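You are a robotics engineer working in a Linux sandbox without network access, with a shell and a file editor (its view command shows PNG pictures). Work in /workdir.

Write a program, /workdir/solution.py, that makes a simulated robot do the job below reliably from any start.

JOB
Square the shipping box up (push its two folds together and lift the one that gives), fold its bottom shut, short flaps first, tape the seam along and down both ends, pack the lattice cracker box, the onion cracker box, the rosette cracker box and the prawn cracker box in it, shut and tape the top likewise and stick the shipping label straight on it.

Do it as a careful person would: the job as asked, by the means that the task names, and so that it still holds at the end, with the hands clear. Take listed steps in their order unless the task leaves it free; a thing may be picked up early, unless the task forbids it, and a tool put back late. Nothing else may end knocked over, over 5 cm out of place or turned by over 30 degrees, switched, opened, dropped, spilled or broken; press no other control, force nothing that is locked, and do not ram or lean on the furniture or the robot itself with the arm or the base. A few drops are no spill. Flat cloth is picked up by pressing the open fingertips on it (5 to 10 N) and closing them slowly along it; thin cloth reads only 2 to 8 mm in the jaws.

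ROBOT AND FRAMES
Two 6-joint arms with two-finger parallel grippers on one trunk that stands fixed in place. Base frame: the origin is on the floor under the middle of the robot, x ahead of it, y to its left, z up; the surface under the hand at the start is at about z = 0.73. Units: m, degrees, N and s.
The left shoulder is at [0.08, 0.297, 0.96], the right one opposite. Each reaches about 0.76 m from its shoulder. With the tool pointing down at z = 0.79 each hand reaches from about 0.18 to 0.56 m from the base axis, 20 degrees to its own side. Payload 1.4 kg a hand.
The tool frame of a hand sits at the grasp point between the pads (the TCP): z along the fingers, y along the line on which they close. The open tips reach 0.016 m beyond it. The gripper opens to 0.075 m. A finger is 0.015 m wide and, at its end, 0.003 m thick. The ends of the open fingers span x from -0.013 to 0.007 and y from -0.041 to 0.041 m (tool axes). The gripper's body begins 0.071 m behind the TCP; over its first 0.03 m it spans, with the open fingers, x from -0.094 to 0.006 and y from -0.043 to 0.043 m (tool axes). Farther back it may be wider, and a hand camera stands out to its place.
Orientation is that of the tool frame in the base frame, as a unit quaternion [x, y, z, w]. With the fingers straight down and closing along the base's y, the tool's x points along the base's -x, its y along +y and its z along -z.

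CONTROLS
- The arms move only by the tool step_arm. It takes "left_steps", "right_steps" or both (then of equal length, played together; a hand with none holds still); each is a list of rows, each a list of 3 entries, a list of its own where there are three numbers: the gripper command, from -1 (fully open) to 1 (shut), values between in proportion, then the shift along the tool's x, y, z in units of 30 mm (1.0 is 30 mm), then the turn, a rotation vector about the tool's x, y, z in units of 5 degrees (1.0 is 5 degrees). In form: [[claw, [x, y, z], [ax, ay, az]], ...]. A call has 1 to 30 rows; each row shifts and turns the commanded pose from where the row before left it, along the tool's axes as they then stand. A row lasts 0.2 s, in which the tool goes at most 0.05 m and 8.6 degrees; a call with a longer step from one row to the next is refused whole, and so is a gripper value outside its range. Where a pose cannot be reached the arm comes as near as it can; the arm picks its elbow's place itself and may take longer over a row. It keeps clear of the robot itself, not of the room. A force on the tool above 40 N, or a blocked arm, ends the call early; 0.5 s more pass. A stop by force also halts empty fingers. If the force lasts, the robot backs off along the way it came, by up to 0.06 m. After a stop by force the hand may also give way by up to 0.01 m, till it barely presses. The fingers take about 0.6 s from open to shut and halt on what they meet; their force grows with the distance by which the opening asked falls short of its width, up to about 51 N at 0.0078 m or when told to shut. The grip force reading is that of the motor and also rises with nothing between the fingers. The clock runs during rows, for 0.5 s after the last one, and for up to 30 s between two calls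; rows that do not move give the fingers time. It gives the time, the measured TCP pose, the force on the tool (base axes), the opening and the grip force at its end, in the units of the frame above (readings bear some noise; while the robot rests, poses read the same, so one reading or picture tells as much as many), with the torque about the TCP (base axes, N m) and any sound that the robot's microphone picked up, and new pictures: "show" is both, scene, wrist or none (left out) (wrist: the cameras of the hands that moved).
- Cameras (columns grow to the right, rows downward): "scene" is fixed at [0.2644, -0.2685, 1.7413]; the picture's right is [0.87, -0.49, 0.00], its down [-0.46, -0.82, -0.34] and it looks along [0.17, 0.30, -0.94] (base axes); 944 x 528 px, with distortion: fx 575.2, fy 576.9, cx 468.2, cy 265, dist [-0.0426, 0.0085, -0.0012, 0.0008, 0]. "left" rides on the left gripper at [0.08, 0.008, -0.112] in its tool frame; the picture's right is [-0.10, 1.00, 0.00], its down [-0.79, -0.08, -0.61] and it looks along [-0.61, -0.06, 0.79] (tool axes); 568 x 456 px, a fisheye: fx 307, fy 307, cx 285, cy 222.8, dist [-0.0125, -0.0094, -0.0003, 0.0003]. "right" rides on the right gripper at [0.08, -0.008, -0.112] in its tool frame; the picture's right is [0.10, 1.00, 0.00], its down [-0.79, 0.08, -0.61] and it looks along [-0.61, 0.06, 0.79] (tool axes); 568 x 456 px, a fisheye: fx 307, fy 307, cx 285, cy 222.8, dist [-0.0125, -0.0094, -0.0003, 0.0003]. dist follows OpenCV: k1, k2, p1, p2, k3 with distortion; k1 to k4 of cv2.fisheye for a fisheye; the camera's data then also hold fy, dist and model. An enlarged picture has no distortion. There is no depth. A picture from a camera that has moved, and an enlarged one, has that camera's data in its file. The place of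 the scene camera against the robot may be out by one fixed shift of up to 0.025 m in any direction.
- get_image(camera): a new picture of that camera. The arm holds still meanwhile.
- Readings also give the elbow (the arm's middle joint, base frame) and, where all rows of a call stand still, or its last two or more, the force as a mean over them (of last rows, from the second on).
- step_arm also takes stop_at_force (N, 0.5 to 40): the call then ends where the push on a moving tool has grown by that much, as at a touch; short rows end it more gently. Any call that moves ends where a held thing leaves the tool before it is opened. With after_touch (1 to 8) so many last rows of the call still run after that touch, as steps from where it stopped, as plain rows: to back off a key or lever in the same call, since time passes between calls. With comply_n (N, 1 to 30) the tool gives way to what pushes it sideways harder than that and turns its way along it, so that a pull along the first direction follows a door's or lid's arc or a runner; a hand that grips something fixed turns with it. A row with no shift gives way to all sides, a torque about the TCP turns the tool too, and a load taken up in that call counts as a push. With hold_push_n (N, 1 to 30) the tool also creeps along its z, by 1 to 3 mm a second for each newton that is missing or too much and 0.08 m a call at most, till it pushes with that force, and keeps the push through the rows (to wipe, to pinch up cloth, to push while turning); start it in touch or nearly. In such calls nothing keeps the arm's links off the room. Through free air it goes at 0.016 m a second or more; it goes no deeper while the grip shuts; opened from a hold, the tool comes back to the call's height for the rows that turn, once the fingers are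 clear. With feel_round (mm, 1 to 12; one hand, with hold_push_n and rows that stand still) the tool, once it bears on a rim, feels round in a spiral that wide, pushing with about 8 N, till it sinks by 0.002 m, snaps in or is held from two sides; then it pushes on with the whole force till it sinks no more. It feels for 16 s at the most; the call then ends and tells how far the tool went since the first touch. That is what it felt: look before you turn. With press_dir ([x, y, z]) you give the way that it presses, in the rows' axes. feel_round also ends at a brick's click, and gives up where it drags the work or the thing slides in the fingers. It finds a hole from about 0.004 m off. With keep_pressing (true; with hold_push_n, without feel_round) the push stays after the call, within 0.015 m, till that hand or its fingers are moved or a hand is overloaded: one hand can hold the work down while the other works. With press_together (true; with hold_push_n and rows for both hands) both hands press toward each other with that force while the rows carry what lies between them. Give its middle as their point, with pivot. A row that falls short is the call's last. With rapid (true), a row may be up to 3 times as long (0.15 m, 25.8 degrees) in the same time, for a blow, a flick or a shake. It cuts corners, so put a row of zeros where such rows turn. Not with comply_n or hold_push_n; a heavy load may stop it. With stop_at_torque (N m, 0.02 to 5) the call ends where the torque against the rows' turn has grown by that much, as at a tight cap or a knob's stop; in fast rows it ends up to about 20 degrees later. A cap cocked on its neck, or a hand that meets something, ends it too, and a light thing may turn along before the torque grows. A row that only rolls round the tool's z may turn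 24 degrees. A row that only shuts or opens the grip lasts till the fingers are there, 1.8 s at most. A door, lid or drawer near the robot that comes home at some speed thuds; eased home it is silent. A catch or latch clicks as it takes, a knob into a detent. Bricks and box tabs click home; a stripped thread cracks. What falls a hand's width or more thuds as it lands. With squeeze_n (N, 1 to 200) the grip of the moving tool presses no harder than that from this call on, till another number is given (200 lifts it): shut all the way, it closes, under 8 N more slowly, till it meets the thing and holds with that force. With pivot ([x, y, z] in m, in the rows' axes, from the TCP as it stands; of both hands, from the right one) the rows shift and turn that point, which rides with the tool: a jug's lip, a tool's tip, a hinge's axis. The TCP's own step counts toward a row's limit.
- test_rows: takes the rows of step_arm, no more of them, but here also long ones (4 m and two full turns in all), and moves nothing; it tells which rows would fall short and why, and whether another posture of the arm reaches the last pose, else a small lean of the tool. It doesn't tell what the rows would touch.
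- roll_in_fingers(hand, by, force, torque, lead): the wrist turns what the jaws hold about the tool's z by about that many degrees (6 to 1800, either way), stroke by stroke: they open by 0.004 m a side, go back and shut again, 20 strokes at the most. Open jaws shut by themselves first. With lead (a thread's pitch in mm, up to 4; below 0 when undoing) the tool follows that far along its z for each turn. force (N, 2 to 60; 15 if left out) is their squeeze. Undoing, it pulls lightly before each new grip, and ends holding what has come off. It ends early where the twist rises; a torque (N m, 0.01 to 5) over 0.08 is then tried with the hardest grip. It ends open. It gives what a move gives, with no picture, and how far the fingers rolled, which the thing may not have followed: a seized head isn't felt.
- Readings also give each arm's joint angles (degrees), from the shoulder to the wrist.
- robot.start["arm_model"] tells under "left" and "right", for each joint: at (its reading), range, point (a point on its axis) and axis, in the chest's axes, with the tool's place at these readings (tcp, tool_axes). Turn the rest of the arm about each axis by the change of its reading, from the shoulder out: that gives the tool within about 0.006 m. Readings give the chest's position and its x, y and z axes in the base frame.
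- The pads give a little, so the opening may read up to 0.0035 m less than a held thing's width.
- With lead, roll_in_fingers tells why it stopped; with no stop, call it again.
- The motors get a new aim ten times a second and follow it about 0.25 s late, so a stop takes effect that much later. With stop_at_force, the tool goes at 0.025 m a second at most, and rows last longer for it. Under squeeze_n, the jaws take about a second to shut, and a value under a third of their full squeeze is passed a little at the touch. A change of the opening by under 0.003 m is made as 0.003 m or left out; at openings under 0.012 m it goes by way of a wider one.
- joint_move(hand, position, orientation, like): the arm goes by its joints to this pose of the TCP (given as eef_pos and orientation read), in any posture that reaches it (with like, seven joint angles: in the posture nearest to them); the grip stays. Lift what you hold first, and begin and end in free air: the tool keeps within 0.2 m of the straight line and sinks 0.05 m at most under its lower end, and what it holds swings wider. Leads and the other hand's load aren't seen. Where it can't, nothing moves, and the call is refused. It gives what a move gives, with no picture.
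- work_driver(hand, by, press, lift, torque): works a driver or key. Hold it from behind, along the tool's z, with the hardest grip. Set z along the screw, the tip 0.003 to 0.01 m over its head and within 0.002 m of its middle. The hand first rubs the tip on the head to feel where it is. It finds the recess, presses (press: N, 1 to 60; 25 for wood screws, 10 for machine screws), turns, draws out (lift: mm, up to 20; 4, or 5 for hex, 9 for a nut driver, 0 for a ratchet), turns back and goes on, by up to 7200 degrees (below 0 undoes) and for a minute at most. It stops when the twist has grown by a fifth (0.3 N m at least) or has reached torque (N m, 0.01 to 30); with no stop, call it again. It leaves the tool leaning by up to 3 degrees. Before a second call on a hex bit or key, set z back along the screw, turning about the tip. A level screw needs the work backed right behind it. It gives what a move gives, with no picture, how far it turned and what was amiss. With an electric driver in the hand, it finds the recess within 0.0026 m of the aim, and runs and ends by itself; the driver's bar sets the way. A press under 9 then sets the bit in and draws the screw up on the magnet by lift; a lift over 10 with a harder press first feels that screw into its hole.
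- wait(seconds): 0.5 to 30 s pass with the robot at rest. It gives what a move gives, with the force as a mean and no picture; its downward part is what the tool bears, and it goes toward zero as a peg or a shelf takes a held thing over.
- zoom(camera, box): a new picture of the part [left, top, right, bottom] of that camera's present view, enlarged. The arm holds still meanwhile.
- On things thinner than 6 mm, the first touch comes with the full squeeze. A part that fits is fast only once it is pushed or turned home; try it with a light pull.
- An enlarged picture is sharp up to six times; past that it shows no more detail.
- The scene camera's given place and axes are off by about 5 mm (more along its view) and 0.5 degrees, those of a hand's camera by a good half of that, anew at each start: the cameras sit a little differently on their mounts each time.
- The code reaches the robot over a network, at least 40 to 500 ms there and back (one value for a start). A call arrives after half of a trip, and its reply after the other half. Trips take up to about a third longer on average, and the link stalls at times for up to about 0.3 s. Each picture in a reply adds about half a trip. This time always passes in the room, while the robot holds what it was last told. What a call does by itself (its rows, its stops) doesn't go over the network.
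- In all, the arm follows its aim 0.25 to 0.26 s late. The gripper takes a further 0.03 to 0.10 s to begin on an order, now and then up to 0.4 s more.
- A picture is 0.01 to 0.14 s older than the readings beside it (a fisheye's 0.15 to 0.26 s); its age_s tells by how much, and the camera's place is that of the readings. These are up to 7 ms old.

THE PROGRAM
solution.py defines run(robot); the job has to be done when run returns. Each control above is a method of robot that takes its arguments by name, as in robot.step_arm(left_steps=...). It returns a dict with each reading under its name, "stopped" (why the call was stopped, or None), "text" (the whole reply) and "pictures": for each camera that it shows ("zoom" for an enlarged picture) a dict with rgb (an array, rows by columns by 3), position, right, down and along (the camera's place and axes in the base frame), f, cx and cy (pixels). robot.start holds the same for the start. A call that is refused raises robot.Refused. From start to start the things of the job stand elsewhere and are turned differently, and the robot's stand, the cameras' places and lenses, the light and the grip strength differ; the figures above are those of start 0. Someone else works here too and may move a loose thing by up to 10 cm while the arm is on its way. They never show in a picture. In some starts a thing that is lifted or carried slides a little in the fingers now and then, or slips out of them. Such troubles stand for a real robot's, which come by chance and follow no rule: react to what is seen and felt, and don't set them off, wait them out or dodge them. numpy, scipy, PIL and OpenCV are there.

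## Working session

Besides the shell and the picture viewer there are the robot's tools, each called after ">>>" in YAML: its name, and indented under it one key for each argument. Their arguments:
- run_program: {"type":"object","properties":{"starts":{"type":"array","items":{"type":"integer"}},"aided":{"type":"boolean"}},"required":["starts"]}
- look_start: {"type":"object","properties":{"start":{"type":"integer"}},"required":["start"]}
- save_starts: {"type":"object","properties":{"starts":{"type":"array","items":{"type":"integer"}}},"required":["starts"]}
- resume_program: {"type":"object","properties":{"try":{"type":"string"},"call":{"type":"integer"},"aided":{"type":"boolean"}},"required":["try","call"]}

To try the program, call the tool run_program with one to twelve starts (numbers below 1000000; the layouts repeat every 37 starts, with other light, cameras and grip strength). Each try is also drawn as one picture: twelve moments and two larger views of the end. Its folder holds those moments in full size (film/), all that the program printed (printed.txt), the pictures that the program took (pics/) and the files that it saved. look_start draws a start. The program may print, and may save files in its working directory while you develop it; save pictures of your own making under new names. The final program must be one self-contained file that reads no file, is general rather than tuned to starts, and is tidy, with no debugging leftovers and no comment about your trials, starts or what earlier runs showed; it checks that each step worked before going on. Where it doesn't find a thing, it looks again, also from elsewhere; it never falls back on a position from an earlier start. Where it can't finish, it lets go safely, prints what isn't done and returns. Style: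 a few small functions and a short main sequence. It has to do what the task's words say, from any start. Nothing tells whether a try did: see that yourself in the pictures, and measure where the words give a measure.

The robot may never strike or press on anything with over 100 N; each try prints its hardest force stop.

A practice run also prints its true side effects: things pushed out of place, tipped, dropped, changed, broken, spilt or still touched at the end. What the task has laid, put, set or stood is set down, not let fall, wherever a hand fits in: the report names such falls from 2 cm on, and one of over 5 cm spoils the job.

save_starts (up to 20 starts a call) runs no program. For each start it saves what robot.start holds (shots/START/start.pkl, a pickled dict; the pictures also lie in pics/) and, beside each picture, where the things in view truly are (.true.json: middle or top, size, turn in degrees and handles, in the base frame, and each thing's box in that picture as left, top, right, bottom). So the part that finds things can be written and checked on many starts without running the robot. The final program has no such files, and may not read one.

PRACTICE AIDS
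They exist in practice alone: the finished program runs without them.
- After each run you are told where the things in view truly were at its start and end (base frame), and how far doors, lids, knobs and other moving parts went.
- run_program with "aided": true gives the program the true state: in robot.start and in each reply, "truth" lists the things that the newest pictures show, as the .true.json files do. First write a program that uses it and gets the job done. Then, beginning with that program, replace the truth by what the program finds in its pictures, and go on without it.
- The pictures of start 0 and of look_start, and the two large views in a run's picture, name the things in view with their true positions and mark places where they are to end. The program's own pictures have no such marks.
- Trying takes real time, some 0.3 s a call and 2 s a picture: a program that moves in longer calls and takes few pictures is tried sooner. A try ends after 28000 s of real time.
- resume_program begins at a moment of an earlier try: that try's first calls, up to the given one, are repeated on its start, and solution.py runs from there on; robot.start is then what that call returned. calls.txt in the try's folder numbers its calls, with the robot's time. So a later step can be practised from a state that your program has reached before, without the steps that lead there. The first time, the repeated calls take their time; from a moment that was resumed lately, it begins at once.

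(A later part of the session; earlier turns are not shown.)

```bash
cd /workdir; cat src/a_geometry.py src/b_arms.py
```

```text
"""Squares up a shipping box, closes and tapes its bottom, packs it, closes and tapes its top and labels it.

Lengths are in metres, angles in degrees, and poses are 4 x 4 matrices in the base frame. In the box's own
frames x runs along the seam, from its left end to its right end, and y points away from the robot.
"""
import copy
import itertools
import re

import cv2
import numpy as np
from scipy.optimize import least_squares
from scipy.spatial.transform import Rotation

X, Y, Z = EYE = np.eye(3)
TABLE = 0.73
OPEN = 0.075
RANDOM = np.random.default_rng(0)


class Trouble(Exception):
    """A step did not have the effect that it should have."""


def check(condition, complaint):
    if not condition:
        raise Trouble(complaint)


def succeeds(action, *arguments):
    try:
        action(*arguments)
    except Trouble as trouble:
        print("Trouble:", trouble)
        return False
    return True


# ---------------------------------------------------------------- geometry

def length(v):
    return np.sqrt(np.einsum("...i,...i", v, v))


def unit(v):
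    return np.asarray(v, float) / length(v)[..., None]


def grid(*axes):
    return np.stack(np.meshgrid(*axes, indexing="ij"), -1).reshape(-1, len(axes)).astype(float)


def spin(axis, angle):
    """Rotation about coordinate axis 0, 1 or 2; angle may be an array."""
    t, i, j = np.radians(angle), (axis + 1) % 3, (axis + 2) % 3
    R = np.zeros(np.shape(t) + (3, 3))
    R[..., axis, axis] = 1
    R[..., i, i] = R[..., j, j] = np.cos(t)
    R[..., j, i], R[..., i, j] = np.sin(t), -np.sin(t)
    return R


def toward(heading):
    return spin(2, heading)[..., 0]


def heading_of(T):
    return np.degrees(np.arctan2(T[..., 1, 0], T[..., 0, 0]))


def wrapped(angle, period=360):
    return (angle + period / 2) % period - period / 2


def pose(p=(0, 0, 0), R=EYE):
    T = np.zeros(np.broadcast_shapes(np.shape(p)[:-1], np.shape(R)[:-2]) + (4, 4))
    T[..., :3, :3], T[..., :3, 3], T[..., 3, 3] = R, p, 1
    return T


def level(spot, z):
    """The level frame at height z over a spot (x, y, heading)."""
    spot = np.asarray(spot, float)
    return pose(spot * [1, 1, 0] + z * Z, spin(2, spot[..., 2]))


def spot_of(T):
    return np.array([T[0, 3], T[1, 3], heading_of(T)])


def shifted(T, d):
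    return pose(T[..., :3, 3] + d, T[..., :3, :3])


def raised(T, dz):
    return shifted(T, dz * Z)


def backed(T, distance):
    return shifted(T, -distance * T[..., :3, 2])


def nudged(T, change):
    return pose(T[..., :3, 3] + change[..., 3:], Rotation.from_rotvec(change[..., :3], degrees=True).as_matrix() @ T[..., :3, :3])


def difference(A, B):
    """The change that nudges B into A."""
    turn = Rotation.from_matrix((A @ inverse(B))[..., :3, :3]).as_rotvec(degrees=True)
    return np.concatenate([turn, (A - B)[..., :3, 3]], -1)


def apart(A, B):
    """The distance between two poses, with six degrees counting as a centimetre."""
    change = difference(A, B)
    return length(change[3:]) + length(change[:3]) / 600


def blend(A, B, share):
    return nudged(A, share * difference(B, A))


def inverse(T):
    return np.linalg.inv(T)


def place(T, P):
    """A point, or rows of points, of the frame or frames T in the base frame."""
    if np.ndim(P) == 1:
        return T[..., :3, :3] @ P + T[..., :3, 3]
    return P @ np.swapaxes(T[..., :3, :3], -1, -2) + T[..., None, :3, 3]


def frame(z, x):
    y = unit(np.cross(z, x))
    return np.array([np.cross(y, unit(z)), y, unit(z)]).T


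def down(heading=0, pitch=0):
    """Fingers down, then swung by pitch toward the heading."""
    return spin(2, heading) @ spin(1, -np.asarray(pitch)) @ np.diag([-1., 1, -1])


def tip_at(p, R, x=-0.003):
    """The tool pose that has the end of the fingers, at x across their width, at p."""
    return pose(np.asarray(p) - R @ [x, 0, 0.016], R)


def goal_in(frames, goal):
    """A goal is a pose, or a pose and the force with which to push there; returns both in the base frame."""
    T, force = goal if isinstance(goal, tuple) else (goal, 0 * Z)
    return frames @ T, frames[..., :3, :3] @ force


def block_gap(centres, radii, block):
    """Distances of spheres from a block, which is a frame and three half sizes."""
    T, half = block
    d = np.abs(T[:3, :3].T @ centres.reshape(-1, 3).T - (T[:3, 3] @ T[:3, :3])[:, None]) - half[:, None]
    return (np.sqrt((np.maximum(d, 0) ** 2).sum(0)) + np.minimum(d.max(0), 0)).reshape(centres.shape[:-1]) - radii


# ---------------------------------------------------------------- the arms

LIMITS = np.array([[-148, -88, 28.8, -88, 2, -118], [148, 118, 175, 88, 178, 118]])
STIFFNESS = np.array([80, 80, 80, 10, 10, 10])
WRIST = np.array([0.044, 0, 0.1665])
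FINGER = [(0.003, 0.012, 0.004), (-0.009, 0.012, 0.004), (0.002, -0.025, 0.005), (-0.045, -0.025, 0.005),
          (0, -0.055, 0.007), (-0.07, -0.052, 0.006)]
PALM = [(x, y, -0.086, 0.016) for y in (-0.028, 0.028) for x in (-0.079, -0.044, -0.009)] + [
    (-0.044, 0, -0.122, 0.036), (-0.044, 0, -0.1665, 0.04), (0.03, 0, -0.122, 0.012), (0.085, 0, -0.118, 0.022)]
GUARD = np.array([(-0.04, 0, -0.069, 0.086), (0, -0.036, 0, 0.033), (0, 0.036, 0, 0.033), (0.085, 0, -0.127, 0.035), (-0.044, 0, -0.1665, 0.052)])
TRUNK = (pose((0, 0, 0.827)), np.array([0.144, 0.415, 0.025]))
STRAIGHT_EDGE, SLANTED_EDGE = 0.007, -0.013


class Arm:
    """One arm. Angles and poses are the true ones: what the motors read plus the offsets found by the camera."""

    def __init__(self, name, side):
        self.name, self.side = name, side
        self.axis = np.array([0.06, 0.3 * side, 0.96])
        self.offset, self.seat, self.lag, self.miss = np.zeros((4, 6))
        self.jaws = self.width = OPEN
        self.q = self.reading = self.aim = self.sent = self.camera = self.grip = None
        self.adrift = False
        self.carry(None)

    def carry(self, spheres, weight=0., centre=(0, 0, 0), tip=(0, 0, 0.016)):
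        """Notes what the hand holds, and the point at which it pushes on things."""
        self.held = np.zeros((0, 4)) if spheres is None else np.array(spheres)
        self.weight, self.centre, self.tip = weight, np.array(centre), np.array(tip)

    @property
    def pose(self):
        return self.fk(self.q)

    @property
    def mount(self):
        return self.camera @ nudged(pose(), self.seat)

    def links(self, q):
        """The joints' places, their axes and the tool pose."""
        s, R, p, places, axes = self.side, EYE, self.axis, [], []
        chain = ((2, -s, (0.02, 0, 0)), (1, 1, (0, 0, 0.264)), (1, 1, (-0.06, 0, 0.245)),
                 (1, 1, (0, 0, 0.074)), (0, -s, (0, 0, 0)), (2, -s, WRIST))
        for i, (axis, sign, step) in enumerate(chain):
            R = R @ spin(axis, sign * (q[..., i] - 90 * (i == 4)))
            places.append(p + 0 * R[..., 0])
            axes.append(sign * R[..., axis])
            p = p + R @ step
        return np.stack(places, -2), np.stack(axes, -2), pose(p, R)

    def fk(self, q):
        return self.links(q)[2]

    def ik(self, T):
        """Joint angles for a pose; out of reach, the elbow's angle runs on below its limit."""
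        R, angle = T[..., :3, :3], lambda y, x: np.degrees(np.arctan2(y, x))
        wrist = T[..., :3, 3] - R @ WRIST - self.axis
        swing = angle(wrist[..., 1], wrist[..., 0])
        M = spin(2, -swing) @ R
        pitch = (angle(M[..., 0, 2], M[..., 2, 2]) + 45) % 360 - 45
        yaw = np.degrees(np.arcsin(np.clip(-M[..., 1, 2], -1, 1)))
        M = spin(0, -yaw) @ spin(1, -pitch) @ M
        r = length(wrist[..., :2]) - 0.02 - 0.074 * np.sin(np.radians(pitch))
        z = wrist[..., 2] - 0.074 * np.cos(np.radians(pitch))
        a, b = 0.264, np.hypot(0.06, 0.245)
        cosine = (r * r + z * z - a * a - b * b) / (2 * a * b)
        bend = np.arccos(np.clip(cosine, -1, 1))
        shoulder = angle(r, z) - angle(b * np.sin(bend), a + b * np.cos(bend))
        elbow = np.degrees(bend) + angle(0.06, 0.245)
        return np.stack([-self.side * swing, shoulder, elbow - 100 * np.maximum(cosine - 1, 0), pitch - shoulder - elbow,
                         90 - self.side * yaw, -self.side * angle(M[..., 1, 0], M[..., 0, 0])], -1)

    def margin(self, T, force=None):
        """Degrees that are left to the nearest joint limit; those of a nearly straight elbow count for less."""
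        q = (self.ik(T) if force is None else self.pushing(T, force)) - self.offset
        return np.minimum((q - LIMITS[0]) * [1, 1, 0.6, 1, 1, 1], LIMITS[1] - q).min(-1)

    def pushing(self, T, force):
        """The aim at which the soft joints bear the load and push with this force at pose T."""
        q = self.ik(T)
        places, axes, _ = self.links(q)
        moment = sum(np.cross(place(T, point)[..., None, :] - places, np.asarray(push)[..., None, :])
                     for push, point in ((force, self.tip), (self.weight * Z, self.centre)))
        return q + np.degrees((axes * moment).sum(-1) / STIFFNESS)

    def aim_for(self, T, force):
        """The pose to ask for; one much farther from the hand would count as a blocked arm."""
        q = self.ik(T)
        give = self.pushing(T, force) + self.lag - q
        return self.fk(q + give * 0.095 / max(length(self.fk(q + give)[:3, 3] - T[:3, 3]), 0.095))

    def as_read(self, T):
        """The nearest pose within the joints' limits, as the motors count it."""
        check(self.margin(T).min() > -35, "the %s hand cannot reach far enough" % self.name)
        return self.fk(np.clip(self.ik(T) - self.offset, LIMITS[0] - [-1, -1, 5, -1, -1, -1], LIMITS[1] - 1))

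    def leeway(self, T, places):
        """How far the hand is from where the controller stops it, near the trunk and the upper arm."""
        centres, shoulder = place(T, GUARD[:, :3]), places[..., 1:2, :]
        upper = places[..., 2:3, :] - shoulder
        along = np.clip(((centres - shoulder) * upper).sum(-1, keepdims=True) / 0.264 ** 2, 0, 1)
        return (np.minimum(block_gap(centres, 0, TRUNK), length(centres - shoulder - along * upper) - 0.027) - GUARD[:, 3]).min(-1)

    def spheres(self, T=None, width=None, links=None):
        """Centres and radii of spheres that cover the hand, the arm and what it holds."""
        T, y = self.pose if T is None else T, (self.width if width is None else width) / 2 + 0.002
        hand = np.vstack([[(x, s * y, z, r) for s in (-1, 1) for x, z, r in FINGER], PALM])
        places, axes, _ = links or self.links(self.ik(T))
        shoulder, elbow, knuckle, wrist = (places[..., i, :] for i in (1, 2, 3, 4))
        arm = [wrist + 0.07 * self.side * axes[..., 4, :], knuckle + 0.04 * self.side * axes[..., 4, :]]
        arm += [shoulder + k * (elbow - shoulder) for k in (0.3, 0.65, 1)]
        arm += [elbow + k * (knuckle - elbow) for k in (0.25, 0.5, 0.75, 1)]
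        centres = np.concatenate([place(T, hand[:, :3]), np.stack(arm, -2), place(T, self.held[:, :3])], -2)
        return centres, np.r_[hand[:, 3], [0.034] * 2, [0.045] * 3, [0.04] * 4, self.held[:, 3]]

    def clearance(self, T, blocks, width=None, other=None, floor=TABLE):
        """The least gap between the arm and the floor, the blocks, the trunk and the other arm's spheres."""
        links = self.links(self.ik(T))
        centres, radii = self.spheres(T, width, links)
        gap = np.minimum(centres[..., 2] - radii - floor, np.where(np.arange(len(radii)) > 30, block_gap(centres, radii, TRUNK), 1))
        for block in blocks:
            gap = np.minimum(gap, block_gap(centres, radii, block))
        for centre, radius in zip(*other or ((), ())):
            gap = np.minimum(gap, length(centres - centre) - radius - radii - 0.02)
        return np.minimum(gap.min(-1), self.leeway(T, links[0]) + 0.003)

    def ease(self, frames, goal, blocks, width=0.06, floor=TABLE - 0.04, least=-10):
        """For a goal in each of the frames, the joints' margin or, if that is less, the clearance in steps of 2 mm."""
        T, force = goal_in(frames, goal)
        shape, score = T.shape[:-2], []
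        T, force = T.reshape(-1, 4, 4), np.broadcast_to(force, shape + (3,)).reshape(-1, 3)
        for i in range(0, len(T), 1000):
            part = T[i:i + 1000]
            margin = self.margin(part, force[i:i + 1000] if self.weight or force.any() else None)
            near = margin > least
            margin[near] = np.minimum(margin[near], 500 * self.clearance(part[near], blocks, width, floor=floor))
            score += list(margin)
        return np.reshape(score, shape)

    def easiest(self, within, poses, blocks, width=0.06, floor=TABLE - 0.04, cost=0.):
        """The easiest of several poses in a frame, or the first that is easy enough, and its score."""
        score = self.ease(within, poses, blocks, width, floor)
        best = (np.minimum(score, 10) - cost).argmax()
        return poses[best], score[best]

    def route(self, goal, blocks, other):
        """Poses that lead to the goal by two via points of the joints, clear of the blocks and the other arm."""
        ends = np.array([self.aim, goal])
        first, last = self.ik(ends)
        width, share = max(self.width, self.jaws), np.linspace(0, 1, 13)[1:, None]
        room = self.clearance(ends, blocks, width, other) - 0.003

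        def cost(vias):
            knots = np.concatenate([np.tile(first, (len(vias), 1, 1)), vias, np.tile(last, (len(vias), 1, 1))], 1)
            T = self.fk((knots[:, :-1, None] * (1 - share) + knots[:, 1:, None] * share).reshape(len(vias), -1, 6))
            P = T[..., :3, 3]
            need = np.minimum(0.035, (room + 0.3 * length(P[:, :, None] - ends[:, :3, 3])).min(-1))
            lack = np.maximum(need - self.clearance(T, blocks, width, other), 0).max(1)
            way = length(np.diff(P, axis=1)).sum(1) + np.abs(np.diff(knots, axis=1)).max(-1).sum(1) / 400
            return 100 * lack + way, lack, T

        vias = np.array([[first + (last - first) * k / 3 for k in (1, 2)]])
        costs, lack, T = cost(vias)
        for count, spread in enumerate((30, 30, 15, 15, 8, 40, 20, 10)):
            if lack[costs.argmin()] < (0.004 if count > 4 else 1e-6 if count == 0 else -1):
                break
            noise = RANDOM.normal(size=(60, 2, 6)) * spread * [0.6, 0.7, 0.7, 1, 1, 1] * (np.arange(60) > 0)[:, None, None]
            vias = np.clip(vias[[costs.argmin()]] + noise, LIMITS[0] + self.offset + 6, LIMITS[1] + self.offset - 6)
            costs, lack, T = cost(vias)
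        return list(T[costs.argmin(), 2::3])


def stepped(ways, speed, turn):
    """Cuts the arms' ways into equal numbers of steps; the first pose of a way is where it begins."""
    steps = {arm: [] for arm in ways}
    for i in range(max(map(len, ways.values())) - 1):
        legs = {arm: (way + way[-1:] * (i + 1))[i:i + 2] for arm, way in ways.items()}
        changes = [difference(*leg) for leg in legs.values()]
        count = int(np.ceil(max(max(length(d[:3]) / turn, length(d[3:]) / speed, 1e-3) for d in changes)))
        for arm, leg in legs.items():
            steps[arm] += [blend(*leg, (k + 1) / count) for k in range(count)]
    return steps


class Rig:
    """Moves the two arms."""

    def __init__(self, robot):
        self.robot, self.heard, self.stops = robot, "", 0
        self.left, self.right = self.arms = Arm("left", 1), Arm("right", -1)
        self.read(robot.start)
        for arm in self.arms:
            arm.aim = arm.sent = arm.pose
            arm.camera = inverse(arm.pose) @ camera_pose(robot.start["pictures"][arm.name])

    def other(self, arm):
        return self.left if arm is self.right else self.right

    def read(self, reply):
        self.heard += " " + str(reply.get("heard") or "")
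        for arm in self.arms:
            arm.reading = pose(reply[arm.name + "_eef_pos"], Rotation.from_quat(reply[arm.name + "_orientation"]).as_matrix())
            arm.q, arm.width = arm.ik(arm.reading) + arm.offset, reply[arm.name + "_grip_width"]

    def play(self, ways, speed=0.03, turn=6, hold=0, **options):
        """Takes the arms' aims through the poses of their ways, together; a stop by force ends that."""
        ways = stepped({arm: [arm.aim] + way for arm, way in ways.items()}, speed, turn)
        for arm, way in ways.items():
            arm.aim, ways[arm] = way[-1], list(arm.as_read(np.array(way + way[-1:] * hold)))
        while any(ways.values()):
            ways = stepped({arm: [arm.sent] + way for arm, way in ways.items()}, 0.049, 8.5)
            stopped, done = self.send({arm: way[:30] for arm, way in ways.items()}, options), 30
            if stopped and "left the tool" not in stopped:
                self.stops += 1
                return check(self.stops < 12, "the arms keep running into things")
            if stopped:
                done = 1 + np.argmin(sum(length(np.array(way[:30])[:, :3, 3] - arm.sent[:3, 3]) for arm, way in ways.items()))
            ways = {arm: way[done:] for arm, way in ways.items()}

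    def send(self, ways, options):
        """One call of step_arm; returns why it was stopped, if it was."""
        steps = {}
        for arm, way in ways.items():
            D = inverse(np.array([arm.sent] + way[:-1])) @ way
            turns = Rotation.from_matrix(D[:, :3, :3]).as_rotvec(degrees=True)
            steps[arm.name + "_steps"] = [[1 - 2 * arm.jaws / OPEN, list(d / 0.03), list(w / 5)] for d, w in zip(D[:, :3, 3], turns)]
        try:
            reply = self.robot.step_arm(**steps, **options)
        except self.robot.Refused as refusal:
            raise Trouble("a move was refused: %s" % refusal)
        self.read(reply)
        for arm, way in ways.items():
            arm.sent = way[-1]
            if reply["stopped"] or arm.name + " hand out of reach" in reply["text"]:
                arm.sent, arm.aim, arm.adrift = arm.reading, arm.pose, True
        return reply["stopped"]

    def go(self, goals, within=pose(), learn=0., slack=0.04, touching=(), **options):
        """Moves through one goal or a list of goals for each arm, and returns the larger miss.

        With learn, that share of the last miss is added to the aim, up to slack, to make up for the joints'
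        friction. For an arm that is touching a surface, the miss along its push is left out of that.
        """
        ways, last = {}, {}
        for arm, way in goals.items():
            way = [goal_in(within, goal) for goal in (way if isinstance(way, list) else [way])]
            arm.lag = arm.lag + learn * arm.miss if learn else np.zeros(6)
            T, force = way[-1]
            aim = arm.fk(arm.ik(T) + arm.lag)
            if arm in touching:
                aim = shifted(aim, (place(T, arm.tip) - place(aim, arm.tip)) @ unit(force) * unit(force))
            share = slack / max(length(aim[:3, 3] - T[:3, 3]), slack)
            arm.lag = np.clip(share * (arm.ik(aim) - arm.ik(T)), -15, 15)
            ways[arm], last[arm] = [arm.aim_for(*goal) for goal in way], way[-1]
        self.play(ways, **options)
        errors = []
        for arm, (T, force) in last.items():
            error = place(T, arm.tip) - place(arm.pose, arm.tip)
            if arm in touching:
                depth = error @ unit(force) * unit(force)
                T, error = shifted(T, -depth), error - depth
            arm.miss = arm.ik(T) - arm.q
            errors.append(length(error))
        return max(errors)

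    def settle(self, goals, within=pose(), tries=2, tolerance=0.005, learn=1., speed=0.012, **options):
        """Goes to the goals and corrects the aim until the hands are there."""
        for _ in range(tries):
            error = self.go(goals, within, learn, speed=speed, **options)
            if error < tolerance:
                break
        return error

    def grip(self, arm, width, rows=3, **options):
        arm.jaws = width
        self.play({arm: [arm.aim]}, hold=rows, **options)

    def transit(self, arm, goal, blocks, width=None, speed=0.04):
        """Goes to a pose in free air by a way that keeps clear of things."""
        arm.jaws = arm.jaws if width is None else width
        self.go({arm: arm.route(goal, blocks, self.other(arm).spheres())}, speed=speed, turn=speed * 180)
        if arm.adrift and not len(arm.held):
            T, q = arm.as_read(goal), arm.ik(goal) - arm.offset
            try:
                self.read(self.robot.joint_move(hand=arm.name, position=list(T[:3, 3]), like=list(np.insert(q, 2, 0)),
                                                orientation=list(Rotation.from_matrix(T[:3, :3]).as_quat())))
            except self.robot.Refused:
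                return
            arm.sent, arm.aim, arm.adrift, arm.miss = T, goal, False, arm.ik(goal) - arm.q
```

```bash
cd /workdir; cat src/e_poses.py src/e_things.py
```

```text
# ---------------------------------------------------------------- hand poses in the box's frame
# Side 1 is the left hand and the left end of the box, side -1 the right.

STANDING, UPRIGHT = 0.861, 0.786
LID = 0.055
LEAD = -4


def inward(side):
    return 90 - 90 * side


def flap_grip(side, wall, angle=0., along=0.065, pitch=40):
    """A grip on the near (-1) or far (1) upper flap, by the end on this side."""
    hinge = pose((0, 0.082 * wall, 0.051), spin(0, wall * angle))
    return hinge @ pose((-side * along, 0, 0.06), down(inward(side), pitch))


def end_grip(side, angle=0.):
    """A grip on the very end of the far flap, which leaves the box's top free."""
    return flap_grip(side, 1, angle, 0.092, 74)


def on_flap(heading, angle, reach, aside, lean, tilt=0.):
    """Fingertips on the outside of the upper flap that folds toward the heading."""
    hinge = (-0.11, 0, 0.047) if heading % 180 == 0 else (-0.082, 0, 0.051)
    point = spin(2, heading) @ (hinge + spin(1, angle) @ [-0.002, 0, reach])
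    return tip_at(point + aside, spin(0, tilt) @ down(heading, lean), np.interp(angle, (30, 90), (SLANTED_EDGE, STRAIGHT_EDGE)))


def on_short_flap(side, angle, aside=0.):
    """Two fingertips, which take a short flap down into the box."""
    stages = (0, 45, 80, 100, 140, 165)
    reach, y, lean, tilt = (np.interp(angle, stages, values) for values in (
        (0.062, 0.067, 0.063, 0.061, 0.058, 0.058), (aside, 0.6 * aside, 0, 0.004, 0.012, 0.012),
        (28, 36, 38, 38, 24, 10), (12, 12, 7, 7, 12, 12)))
    return on_flap(inward(side), angle, reach, y * Y, lean, tilt)


def holding_short_flap(angle):
    """The right hand's shut fingers, which keep to the near half of their flap."""
    reach, y, lean = (np.interp(angle, (0, 45, 60, 95), values) for values in (
        (0.062, 0.067, 0.065, 0.054), (0, 0, -0.009, -0.02), (30, 38, 40, 48)))
    return on_flap(180, angle, reach, y * Y, lean)


def on_near_flap(angle):
    reach, x, lean = (np.interp(angle, (0, 50, 85), values) for values in ((0.062, 0.065, 0.056), (0, 0, 0.04), (22, 38, 40)))
    return on_flap(90, angle, reach, x * X, lean)


def on_far_flap(angle, width):
    """The left hand's far finger on the far flap; its other finger comes down on the near flap."""
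    reach = np.interp(angle, (30, 90), (0.064, 0.06)) * toward(angle)
    return tip_at((-0.055, 0.082 - reach[1] - width / 2, 0.053 + reach[0]), down(0, 45), 0.003)


def on_right_wall(shear):
    return tip_at((0.112, -0.08, 0.022) + 0.125 * toward(shear), down(172, 60), SLANTED_EDGE)


def on_lid(z):
    """The left hand flat on the far flap, out of the tape gun's way."""
    return tip_at((-0.02, 0.058, LID + z), down(-55, 72), STRAIGHT_EDGE)


def rolling(x, z, tilt, y=0.):
    """The gun's frame with its roller at x, y and z over the lid, and the handle leading to the left by tilt."""
    R = spin(1, -tilt) @ np.array([[0, 1, 0], [0, 0, -1], [-1, 0, 0]])
    return pose(np.array([x, y, LID + z]) - R @ ROLLER, R)


def in_box(x, y, z, lean=0.):
    """The left hand with a cracker box whose middle is at x, y, z."""
    return pose((x, y, z), spin(0, lean)) @ CRACKER_GRIP


def clamps(side):
    """Shut fingers on a long wall: for each stage of turning the box over, poses to choose from.

    They stand nearly square to the wall, since slanted fingertips slide on card.
    """
    slant, roll = grid((30, 60, 90), range(-15, 106, 20)).T
    R = spin(1, slant) @ down(-76 * side, 90)
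    return np.array([tip_at((-0.012, 0.084 * side, z), R @ spin(2, side * (slant - roll + 68 - turn))) for z, turn in (
        (-0.04, 0), (0.01, 15), (0.028, 45), (0.028, 75), (0.028, 105), (0.015, 135), (-0.012, 135), (-0.037, 135))])


def at_fold(side, x):
    """In the flat box's frame: shut fingers on the table beside a fold, in two slants to choose from."""
    return tip_at((-side * x, -0.01, -0.0065), spin(0, (15, 28)) @ spin(1, -side * (16 + 2 * side)) @ down(90), STRAIGHT_EDGE)


def pressing(arm, P):
    """In the base frame: fingertips on points, leaning as their distance from the shoulder asks."""
    d = P - arm.axis
    pitch = np.interp(length(d[..., :2]), (0.3, 0.6, 0.7), (5, 35, 55))
    return tip_at(P, down(np.degrees(np.arctan2(d[..., 1], d[..., 0])), pitch), STRAIGHT_EDGE)


def flat_hand(pitch, roll):
    """Fingers that point along x and close vertically."""
    return down(0, pitch) @ spin(2, 90 * np.asarray(roll))


LIFTING_GRIP = flap_grip(1, 1, 0, 0.05, 45)
SCOOP = [shifted(pose((0, 0.082, 0.131), spin(0, -33)) @ pose((0, -0.082, -0.131)) @ LIFTING_GRIP, d)
         for d in ((0, 0.008, 0.032), (0, 0, 0), (0, 0.005, 0), (-0.03, 0.12, -0.03))]
CRACKER_GRIP = pose((0.018, 0, 0.003), down(0, 43))
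GUN_GRIP, TAPING_GRIP = pose((0.042, 0, -0.004), down(180, np.array([-7, -10])))


# ---------------------------------------------------------------- the tape gun and the cracker boxes

def from_above(places, z, ends, pitches):
    """Grips across a thing's y."""
    x, end, pitch = grid(places, ends, pitches).T
    return pose(np.c_[x, 0 * x, z + 0 * x], down(end, pitch))


LOOSE = ("gun",) + CRACKERS
HALF_TURN = pose(R=spin(2, 180))
HANDLE_GRIPS = np.vstack([from_above([0.025], -0.004, [0], range(10, 51, 10)), from_above([0.03], -0.004, [180], range(-30, 31, 10))])
CRACKER_GRIPS = from_above((-0.022, 0, 0.022), 0.003, (0, 180), range(-30, 61, 10))
PACKING_GRIPS = np.array([CRACKER_GRIP, HALF_TURN @ CRACKER_GRIP])
SLANTS = grid((0, -11, 11, -22, 22), (0, -6, 6), (0, -11, 11))


def holding(arm, name, grip):
    """Notes that the arm holds a thing by this grip."""
    T, arm.grip = inverse(grip), grip
    if name == "gun":
        arm.carry([[*place(T, HUB), 0.055], [*place(T, ROLLER), 0.022], [*place(T, -0.05 * X), 0.02]], 5, place(T, 0.11 * X), place(T, ROLLER))
    else:
        arm.carry([[*place(T, x * X), 0.03] for x in (-0.025, 0.025)], 0.5)
    return arm


def hovering(T):
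    return raised(backed(T, 0.035), 0.04)


def handling(scene, arm, name, T):
    """How easily the open hand gets to poses at a thing."""
    arm, blocks = copy.copy(arm), scene.blocks(name)
    arm.carry(None)
    return np.minimum(np.minimum(*(arm.ease(pose(), P, blocks, 0.07, TABLE - 0.014) for P in (T, hovering(T)))), 8)


def slanted(scene, arm, name, T, grips):
    """For each grip on a thing in frame T, the easiest slant of it, which the jaws straighten as they shut, and its score."""
    R = spin(2, SLANTS[:, 2]) @ spin(0, SLANTS[:, 0]) @ spin(1, SLANTS[:, 1])
    poses = pose(grips[:, None, :3, 3], R @ grips[:, None, :3, :3])
    score = handling(scene, arm, name, T @ poses) - np.abs(SLANTS) @ [1 / 6, 1 / 8, 1 / 4]
    return poses[np.arange(len(grips)), score.argmax(1)], score.max(1)


def readiness(scene, name):
    """The easiest of the grips by which a thing is used, and its score."""
    arm, grips = (scene.rig.right, GUN_GRIP[None]) if name == "gun" else (scene.rig.left, PACKING_GRIPS)
    score = slanted(scene, arm, name, scene.at[name], grips)[1] - 99 * (scene.form[name][1] > THINGS[name][1])
    return grips[score.argmax()], score.max()


def take(scene, arm, name, grip):
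    """Takes a thing up; returns whether it lay as expected and is in the hand."""
    rig, before, form = scene.rig, scene.at[name], scene.form[name]
    slant = slanted(scene, arm, name, before, grip[None])[0][0]
    scene.transit(arm, hovering(before @ slant), OPEN)
    scene.recheck(name)
    T = scene.at[name]
    T = T @ HALF_TURN if name in CRACKERS and T[:3, 0] @ before[:3, 0] < 0 else T
    if apart(T, before) > 0.025 or scene.form[name][1] != form[1]:
        return False
    rig.settle({arm: blend(T @ slant, hovering(T @ slant), 0.7)})
    rig.settle({arm: T @ slant}, tolerance=0.003)
    rig.grip(arm, 0, 4, squeeze_n=200 if name == "gun" else 25)
    if abs(arm.width - (0.022 if name == "gun" else 2 * form[3][1] - 0.001)) > 0.007:
        rig.grip(arm, OPEN)
        rig.go({arm: hovering(arm.pose)})
        scene.recheck(name)
        return False
    found = (inverse(T) @ arm.pose)[:3] * [[1], [0], [1]]
    holding(arm, name, pose(found[:, 3], frame(found[:, 2], found[:, 0])))
    scene.aside[name] = scene.at.pop(name)
    rig.go({arm: hovering(T @ slant)}, speed=0.015)
    return still_held(scene, arm, name)


def still_held(scene, arm, name):
    """Whether a thing is still in the hand; if it has slipped out, it is looked for."""
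    if arm.width > 0.012:
        return True
    arm.carry(None)
    scene.rig.grip(arm, OPEN, 1)
    scene.seek(name, arm)
    return False


def regard_gun(scene):
    """Finds by the right hand's camera how the gun sits in the fingers, in which it sags; returns whether it showed."""
    right, (faces, colours) = scene.rig.right, THINGS["gun"][0]
    pads = pose(right.grip[:3, 3])
    right.carry(None)

    def grip(x):
        return nudged(pads, x) @ inverse(pads) @ right.grip

    fit = Fit(lambda x: moved(right.pose @ inverse(grip(x)), faces), colours, np.zeros(6), (1, 6, 1, 0.005, 0.001, 0.002),
              [scene.view(right, (0.2, 0.001))], 0.015, 0.004)
    holding(right, "gun", grip(fit.x * (fit.share > 0.5)))
    return fit.share > 0.5


def put(scene, arm, name, T):
    """Sets the thing in the hand down in frame T."""
    if name == "gun" and arm.side < 0:
        regard_gun(scene)
    rig, goal = scene.rig, T @ slanted(scene, arm, name, T, arm.grip[None])[0][0]
    scene.transit(arm, hovering(goal), speed=0.025)
    rig.settle({arm: blend(goal, hovering(goal), 0.4)}, tries=1)
    if still_held(scene, arm, name):
        rig.go({arm: (raised(goal, -0.004), -2 * Z)}, learn=0.5, touching=[arm], speed=0.006)
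        arm.carry(None)
        rig.go({arm: raised(goal, -0.002)}, speed=0.006)
        rig.grip(arm, OPEN)
        rig.go({arm: hovering(arm.pose)}, speed=0.02)
        scene.at[name] = level(spot_of(T), T[2, 3])
        scene.recheck(name)


def free_frames(scene, name, z):
    """Frames in which a thing has room on its side of the table, scored by how far they are from the work and the edges."""
    if name == "gun":
        spots, outline = grid(np.arange(0, 0.6, 0.025), np.arange(-0.75, -0.35, 0.025), range(-70, 101, 10)), GUN_OUTLINE
    else:
        spots, outline = grid(np.arange(0.2, 0.7, 0.025), np.arange(0.05, 0.6, 0.025), range(0, 360, 30)), CRACKER_OUTLINE
    frames = level(spots, z)
    frames = frames[scene.room(frames, outline, (name,), -0.01) > 5]
    P = place(frames, outline)
    inside = -block_gap(P, 0, (scene.at["table"], TABLE_TOP)).max(1)
    return frames, 60 * np.minimum(length(P[..., :2] - [0.45, -0.1]).min(1), 0.36) + 40 * np.minimum(inside, 0.08)


def move(scene, name, frames, worth):
    """Moves a thing to the one of the frames that is worth most and can be reached."""
    plans, family = [], HANDLE_GRIPS if name == "gun" else CRACKER_GRIPS
    for arm in scene.rig.arms:
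        here = slanted(scene, arm, name, scene.at[name], family)[1]
        for k in np.argsort(-here)[:12]:
            if here[k] > max(here.max() - 4, -12):
                there = handling(scene, arm, name, frames @ family[k]) if len(frames) > 1 else slanted(scene, arm, name, frames, family[[k]])[1]
                score = 3 * np.minimum(np.minimum(there, here[k]), 5) + here[k] / 3 + worth
                plans.append((score.max(), arm, frames[score.argmax()], family[k]))
    check(plans, "the %s is out of reach" % name)
    _, arm, T, grip = max(plans, key=lambda plan: plan[0])
    if name in CRACKERS:
        scene.park(scene.rig.other(arm))
    if take(scene, arm, name, grip):
        put(scene, arm, name, T)
    if name in CRACKERS and arm.side < 0:
        scene.park(arm)


def clear_away(scene, name):
    """Moves a thing to where it is out of the way, and easy to take up for its use."""
    arm, grips = (scene.rig.right, GUN_GRIP[None]) if name == "gun" else (scene.rig.left, PACKING_GRIPS)
    frames, score = free_frames(scene, name, THINGS[name][1])
    check(len(frames), "there is no room for the %s" % name)
    ready = handling(scene, arm, name, frames[:, None] @ grips).max(1)
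    move(scene, name, frames, np.maximum(ready, ready / 5) + score)
```

```bash
cd /workdir; cat src/f_box.py
```

```text
# ---------------------------------------------------------------- the shipping box

FOOTPRINT = grid((-0.11, -0.04, 0.04, 0.11), (-0.08, 0, 0.08), [0])
LEFT, RIGHT, NEAR, FAR = range(4)


def skew(shear, wall):
    """From the middle of a sheared box to the frame that fits its near (-1) or far (1) wall."""
    return pose(0.081 * wall * (toward(shear) - Y))


class Station:
    """Some work at the box: the height of its frame, the spot liked for it, the turns allowed and the hands' goals."""

    def __init__(self, scene, z, liked, turns, goals, outline=FOOTPRINT):
        self.scene, self.z, self.liked, self.turns, self.goals, self.outline = scene, z, liked, np.array(turns), goals, outline

    def rate(self, frames, but=(), least=-10):
        """Scores frames by their room and by how easy the goals are.

        A goal may hold several poses, of which the easiest counts, or several stages of those.
        """
        blocks, score = self.scene.blocks("box", *but), self.scene.room(frames, self.outline, ("box",) + but)
        for arm, goal in self.goals:
            good = score > least
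            score[good] = np.minimum(score[good], arm.ease(frames[good, None, None], goal, blocks, 0.04, least=least).min(1).max(1))
        return score

    def best(self, but=(), enough=14):
        """A frame at which the goals are easy, as near to the liked spot as may be, and its score."""
        spots = grid(np.arange(0.26, 0.6, 0.012), np.arange(-0.34, 0.12, 0.012), self.liked[2] + self.turns)
        costs, best = length((spots - self.liked) * [25, 25, 0.12]), (-np.inf, None, None)
        for part in np.array_split(costs.argsort(), 12):
            if enough - costs[part[0]] > best[0]:
                frames = level(spots[part], self.z)
                score = self.rate(frames, but, max(-15, best[0] + costs[part[0]]))
                best = max(best, *zip(np.minimum(score, enough) - costs[part], frames, score), key=lambda choice: choice[0])
        return best[1:]


class Box:
    """The opened box: the frame of its middle, its shear, and the angles of its upper and lower flaps."""

    def __init__(self, scene, T, shear):
        self.scene, self.rig, self.T, self.shear = scene, scene.rig, T, shear
        self.upper, self.lower = np.zeros((2, 4))
        self.grip = None
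        scene.box = self

    @property
    def empty(self):
        return self.lower.max() < 45

    def wall(self, wall):
        return self.T @ skew(self.shear, wall)

    def faces(self):
        return carton(self.shear, self.upper, self.lower)

    def blocks(self):
        return [(pose(middle, frame(np.cross(a, b), a)), np.array([length(a), length(b), 0.002]))
                for middle, a, b in moved(self.T, self.faces())]

    def fit(self, views, lost, reach, shear, bend):
        """Fits the frame, the shear and the upper flaps to views; returns the share of the outline that shows."""
        if lost:
            spots = grid(*[np.arange(-0.14, 0.14, 0.013)] * 2, range(-40, 41, 8)) + self.T[:3, 3] * [1, 1, 0]
            spot = next(search(views, model((moved(pose(R=self.T[:3, :3]), self.faces()), "card")), self.T[2, 3], spots, 1))
            self.T, reach = level(spot, self.T[2, 3]) @ pose(R=self.T[:3, :3]), 0.02
        near = self.wall(-1)
        fit = Fit(lambda x: moved(nudged(near, x[:6]) @ skew(x[6], 1), carton(x[6], x[7:], self.lower)), ["card"] * 12,
                  np.r_[np.zeros(6), self.shear, self.upper],
                  np.r_[1 + 4 * lost, 1 + 4 * lost, 400 * reach, reach, reach, 0.003 + 0.008 * lost, shear, np.broadcast_to(bend, 4)], views, reach)
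        self.shear, self.upper = fit.x[6], fit.x[7:]
        self.T = nudged(near, fit.x[:6] * [0, 0, 1, 1, 1, 0]) @ skew(self.shear, 1)
        return fit.share

    def look(self, reach=0.015, shear=2, bend=5, or_else=(), unlikely=()):
        """Corrects what is known of the box from pictures, and returns how far it is from where it was.

        or_else and unlikely list other states that it may be in.
        """
        views, before, tried = self.scene.views(self.T[:3, 3]), self.T, []
        for lost in (False, True):
            for doubt, state in [(0, {})] + [(0.03, state) for state in or_else] + [(0.12, state) for state in unlikely]:
                box = copy.copy(self)
                vars(box).update(state)
                share = box.fit(views, lost, reach, shear, bend)
                area = sum(view.covered(box.blocks(), "card", before[:3, 3]) for view in views)
                tried.append((share + 40 * area - doubt - 0.04 * lost, share, box))
            _, share, box = max(tried, key=lambda trial: trial[0])
            if share > (0.45 if lost else 0.58):
                vars(self).update(vars(box))
                return length(self.T[:3, 3] - before[:3, 3])
        raise Trouble("the box is not where it should be")

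    def take(self, arm, wall, grip):
        """Grips the near or far upper flap; grip gives the hand's pose for the flap's angle."""
        def goal():
            return self.wall(wall) @ grip(self.upper[FAR if wall > 0 else NEAR])

        for _ in range(4):
            away = self.way_off(arm, goal())
            self.scene.transit(arm, shifted(goal(), away), 0.06)
            if self.look() > 0.02:
                continue
            self.rig.settle({arm: shifted(goal(), 0.6 * away)}, tries=1)
            self.rig.settle({arm: goal()})
            self.rig.grip(arm, 0, 4, squeeze_n=200)
            if arm.width > 0.001:
                return self.hold(arm, wall)
            self.leave(arm)
        raise Trouble("the %s hand got no grip on the flap" % arm.name)

    def hold(self, arm, wall):
        self.grip = arm, wall, inverse(self.wall(wall)) @ arm.pose

    def leave(self, arm):
        self.rig.grip(arm, 0.052, 2)
        self.rig.go({arm: shifted(arm.pose, self.way_off(arm, arm.pose))}, speed=0.02)

    def way_off(self, arm, T):
        """The shift that takes open fingers off a flap: back along them as far as the arm can, else out past its edge."""
        ways = np.array([(0.07, 0.035), (0.04, 0.05), (0.015, 0.06), (-0.005, 0.07)]) @ [-T[:3, 2], self.T[:3, 2]]
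        return arm.easiest(pose(), shifted(T, ways), self.scene.blocks("box"))[0][:3, 3] - T[:3, 3]

    def carry(self, goal, lift=0.006):
        """Takes the box by the flap that is held to a new frame, with its lowest edge lift above the table."""
        arm, wall, grip = self.grip
        grip, faces = skew(self.shear, wall) @ grip, self.faces()
        corners = (grid([1], (-1, 1), (-1, 1)) @ faces).reshape(-1, 3)
        way = [blend(self.T, goal, share) for share in np.linspace(0, 1, 7)]
        way = [raised(B, TABLE + lift - place(B, corners)[:, 2].min()) for B in way]
        arm.carry(None, 1.2, inverse(grip)[:3, 3])
        for stage in (way[:3], way[3:5], way[5:]):
            self.rig.go({arm: [B @ grip for B in stage]}, learn=0.6, speed=0.015, turn=5)
        arm.carry(None)
        self.rig.settle({arm: goal @ grip}, learn=0.6)
        check(arm.width > 0.001, "the box slipped out of the %s hand" % arm.name)
        self.T = raised(goal, 0)


def next_slide(scene, F, goal, outline, points):
    """The best stage on the way from frame F to the goal, and the points at which the hands press for that."""
    rig, blocks = scene.rig, scene.blocks("box")
    way = spot_of(goal) - spot_of(F)
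    way[2] = wrapped(way[2])
    steps = np.vstack([way, grid(*[np.arange(-0.12, 0.13, 0.02)] * 2, range(-36, 37, 9))])
    frames = level(spot_of(F) + steps * np.linspace(0, 1, 4)[:, None, None], F[2, 3])
    room = scene.room(frames, outline, ("box",))
    fine = (room.min(0) > min(2, room[0, 0] - 3)) & (np.abs(steps) < (0.15, 0.15, 46)).all(1)
    for i in np.argsort(length((steps - way) * [1, 1, 0.003]) + ~fine)[:200]:
        P = place(frames[:, i], points)
        easy = [np.minimum(arm.ease(pose(), pressing(arm, P), blocks, 0.02).min(0), 10) for arm in rig.arms]
        score = np.minimum(easy[0][:, None], easy[1]) * ((P[:, :, None, 1] - P[:, None, :, 1]).min(0) > 0.115)
        if score.max() > 4:
            pair = np.unravel_index((score + 15 * length(points[:, None] - points) * (score > 4)).argmax(), score.shape)
            return frames[1:, i], dict(zip(rig.arms, points[list(pair)]))
    raise Trouble("the box cannot be slid to where it is needed")


def slide(box, station, points, lying=pose()):
    """Slides the flat or the closed box, under two pressing hands, to where the work at it is easy."""
    scene, rig = box.scene, box.rig
    goal, best = station.best(enough=12)

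    def hands(F, z=0., force=0.):
        return {arm: (raised(pressing(arm, place(F, point)), z), -force * Z) for arm, point in chosen.items()}

    for _ in range(7):
        F = box.T @ inverse(lying)
        if station.rate(F[None])[0] > min(7, best - 3) or apart(F, goal) < 0.018:
            return
        frames, chosen = next_slide(scene, F, goal, station.outline, points)
        for arm, (T, _) in hands(F, 0.015).items():
            scene.transit(arm, backed(T, 0.03), 0.02)
        if box.look(0.015, 0.1, 0.1) > 0.02:
            continue
        rig.go(hands(box.T @ inverse(lying), 0.015), speed=0.015)
        rig.go(hands(box.T @ inverse(lying), 0, 5), learn=0.6, touching=rig.arms, speed=0.007)
        for F in frames:
            rig.go(hands(F, 0, 5), learn=0.6, touching=rig.arms, speed=0.01)
        box.T = F @ lying
        for _ in range(4):
            box.look(0.025, 0.1, 0.1)
            lack = difference(frames[-1] @ lying, box.T)
            if apart(frames[-1] @ lying, box.T) < 0.01 or length(lack[3:]) > 0.05:
                break
            F = nudged(F, lack)
            rig.go(hands(F, 0, 5), learn=0.3, touching=rig.arms, speed=0.007)
            box.T = nudged(box.T, lack / 2)
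        rig.go({arm: [arm.pose, backed(arm.pose, 0.06)] for arm in rig.arms}, speed=0.015)
        box.look(0.02, 0.1, 0.1)


# ---------------------------------------------------------------- squaring up

FLAT_OUTLINE = grid(np.linspace(-0.19, 0.19, 7), np.linspace(-0.13, 0.13, 5), [0])
PRISED = pose((-0.02, 0, 0)) @ LYING @ skew(2, -1) @ skew(25, 1)


def opening_station(box):
    (left, right), (x, y, heading) = box.rig.arms, spot_of(box.T)
    goals = [(left, (at_fold(1, 0.214), 20 * X - 6 * Z)), (right, at_fold(-1, 0.22)), (right, shifted(at_fold(-1, 0.06), 0.16 * Z))]
    goals += [(left, PRISED @ skew(25, 1) @ T) for T in SCOOP]
    return Station(box.scene, THINGS["flat"][1], (x, y, np.clip(wrapped(heading + 90), -20, 15) - 90), range(-42, 43, 6), goals, FLAT_OUTLINE)


def prise(box):
    """Pushes the flat box's two folds together and lifts the right one, so that the box stays a little open."""
    scene, rig, (left, right) = box.scene, box.rig, box.rig.arms
    F = box.T @ inverse(LYING)
    pin, pusher = (arm.easiest(F, at_fold(arm.side, 0.217), scene.blocks("box"), 0)[0] for arm in rig.arms)
    scene.transit(left, F @ raised(pin, 0.05), 0)
    scene.transit(right, F @ raised(pusher, 0.05), 0)
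    if box.look(0.015, 0.1, 0.1) > 0.02:
        return
    F = box.T @ inverse(LYING)
    rig.settle({left: raised(pin, 0.02), right: raised(pusher, 0.02)}, F)
    rig.go({left: raised(pin, -0.014), right: raised(pusher, -0.014)}, F, speed=0.005)
    pin, pusher = (pose((inverse(F) @ arm.pose)[:3, 3], T[:3, :3]) for arm, T in ((left, pin), (right, pusher)))

    def push(stages):
        """Stages are the force and the height of the right hand; returns how far that is from where it landed."""
        rig.go({left: [(pin, 0.9 * max(force, 3) * X - 6 * Z) for force, _ in stages],
                right: [(shifted(pusher, (x + 0.016 * (force == 0), 0, z)), -force * X) for force, z in stages]}, F, speed=0.01)
        return (inverse(F) @ right.pose - pusher)[[0, 2], 3]

    rig.go({left: [(pin, -6 * Z), (pin, 3 * X - 6 * Z)], right: [raised(pusher, 0.008), shifted(pusher, (-0.075, 0, 0.006))]}, F, speed=0.012)
    x, bias = (inverse(F) @ right.pose - pusher)[[0, 2], 3] - [0, 0.006]
    for height in (0.007, 0.005, 0.009, 0.003, 0.006, 0.008):
        for _ in range(4):
            reached, z = push([(0, height - bias), (4, height - bias)])
            bias += z - height
            if abs(z - height) < 0.001:
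                break
        x = reached
        if x - push([(10, height), (12, height + 0.025), (26, height + 0.03), (24, height + 0.07)])[0] > 0.025:
            arc = [shifted(pusher, (x - 0.162, 0, 0) + 0.162 * toward(angle)[[0, 2, 1]]) for angle in (55, 80, 60, 45, 28)]
            rig.go({left: (pin, 4 * X - 6 * Z), right: [(T, -4 * X) for T in arc[:2]] + arc[2:]}, F, speed=0.015)
            break
        push([(12, height), (0, height)])
    rig.go({left: [pin, shifted(pin, (-0.02, 0, 0.1))], right: shifted(inverse(F) @ right.pose, (0.03, 0, 0.05))}, F, speed=0.015)
    box.look(0.02, 6, 2, [dict(T=F @ PRISED, shear=25)])


def unfold(box):
    for _ in range(6):
        slide(box, opening_station(box), grid((-0.15, -0.08, 0.08, 0.15), (-0.08, 0, 0.08), [0.004]), LYING)
        prise(box)
        if box.shear > 12:
            return
        box.shear, box.upper, box.T = 2, np.zeros(4), level(spot_of(box.T), THINGS["flat"][1]) @ LYING
    raise Trouble("the flat box would not open")


def standing_station(box):
    left = box.rig.left
    goals = [(left, raised(skew(42, 1) @ LIFTING_GRIP, z)) for z in (0, 0.05)] + [(left, skew(42, -1) @ flap_grip(1, -1))]
    return Station(box.scene, STANDING, (0.44, -0.08, -70), range(-30, 61, 10), goals, FOOTPRINT @ [X, toward(42), Z])


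def stand_up(box):
    """Takes the lying box by the flap on top and stands it on its top flaps."""
    scene, rig, left = box.scene, box.rig, box.rig.left
    grip = LIFTING_GRIP
    goal = standing_station(box).best()[0]
    scene.watch(rig.right, min(goal, box.T, key=lambda T: T[1, 3]))
    for _ in range(3):
        scene.transit(left, raised(box.wall(1) @ SCOOP[0], 0.05), 0.064)
        if box.look(0.015, 4, 2) < 0.02:
            break
    for T in SCOOP[:2]:
        rig.settle({left: T}, box.wall(1))
    left.jaws = 0
    rig.go({left: SCOOP[2]}, box.wall(1), hold=5, squeeze_n=6)
    rig.go({left: SCOOP[3]}, box.wall(1), speed=0.012)
    rig.grip(left, 0, squeeze_n=200)
    check(left.width > 0.001, "the left hand got no grip on the flap")
    box.shear, box.grip = 42, (left, 1, grip)
    box.T = left.pose @ inverse(skew(42, 1) @ grip)
    box.carry(goal, 0.03)
    box.leave(left)
    box.look(0.02, 10)


def square(box):
    """Bends the walls' creases past square, so that they spring back by little."""
    rig, (left, right), B = box.rig, box.rig.arms, box.wall(-1)
    held, start = inverse(B) @ left.pose, shifted(on_right_wall(box.shear), 0.05 * X)
    lifted = [raised(on_right_wall(shear), 0.025) for shear in (60, 85, 100, 114, 95, 75, 60)]
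    box.scene.transit(right, B @ raised(start, 0.025), 0)
    rig.settle({left: raised(held, 0.025)}, B)
    rig.go({right: lifted[:3]}, B, speed=0.015)
    rig.settle({left: raised(held, 0.025), right: lifted[3]}, B)
    rig.go({left: raised(held, 0.025), right: lifted[4:]}, B, speed=0.015)
    rig.settle({left: raised(held, -0.003), right: shifted(lifted[-1], 0.03 * X)}, B)
    box.shear, box.T = 68, B @ skew(68, 1)
    box.look(0.015, 8)
    check(box.shear > 52, "the box did not stay square")
```

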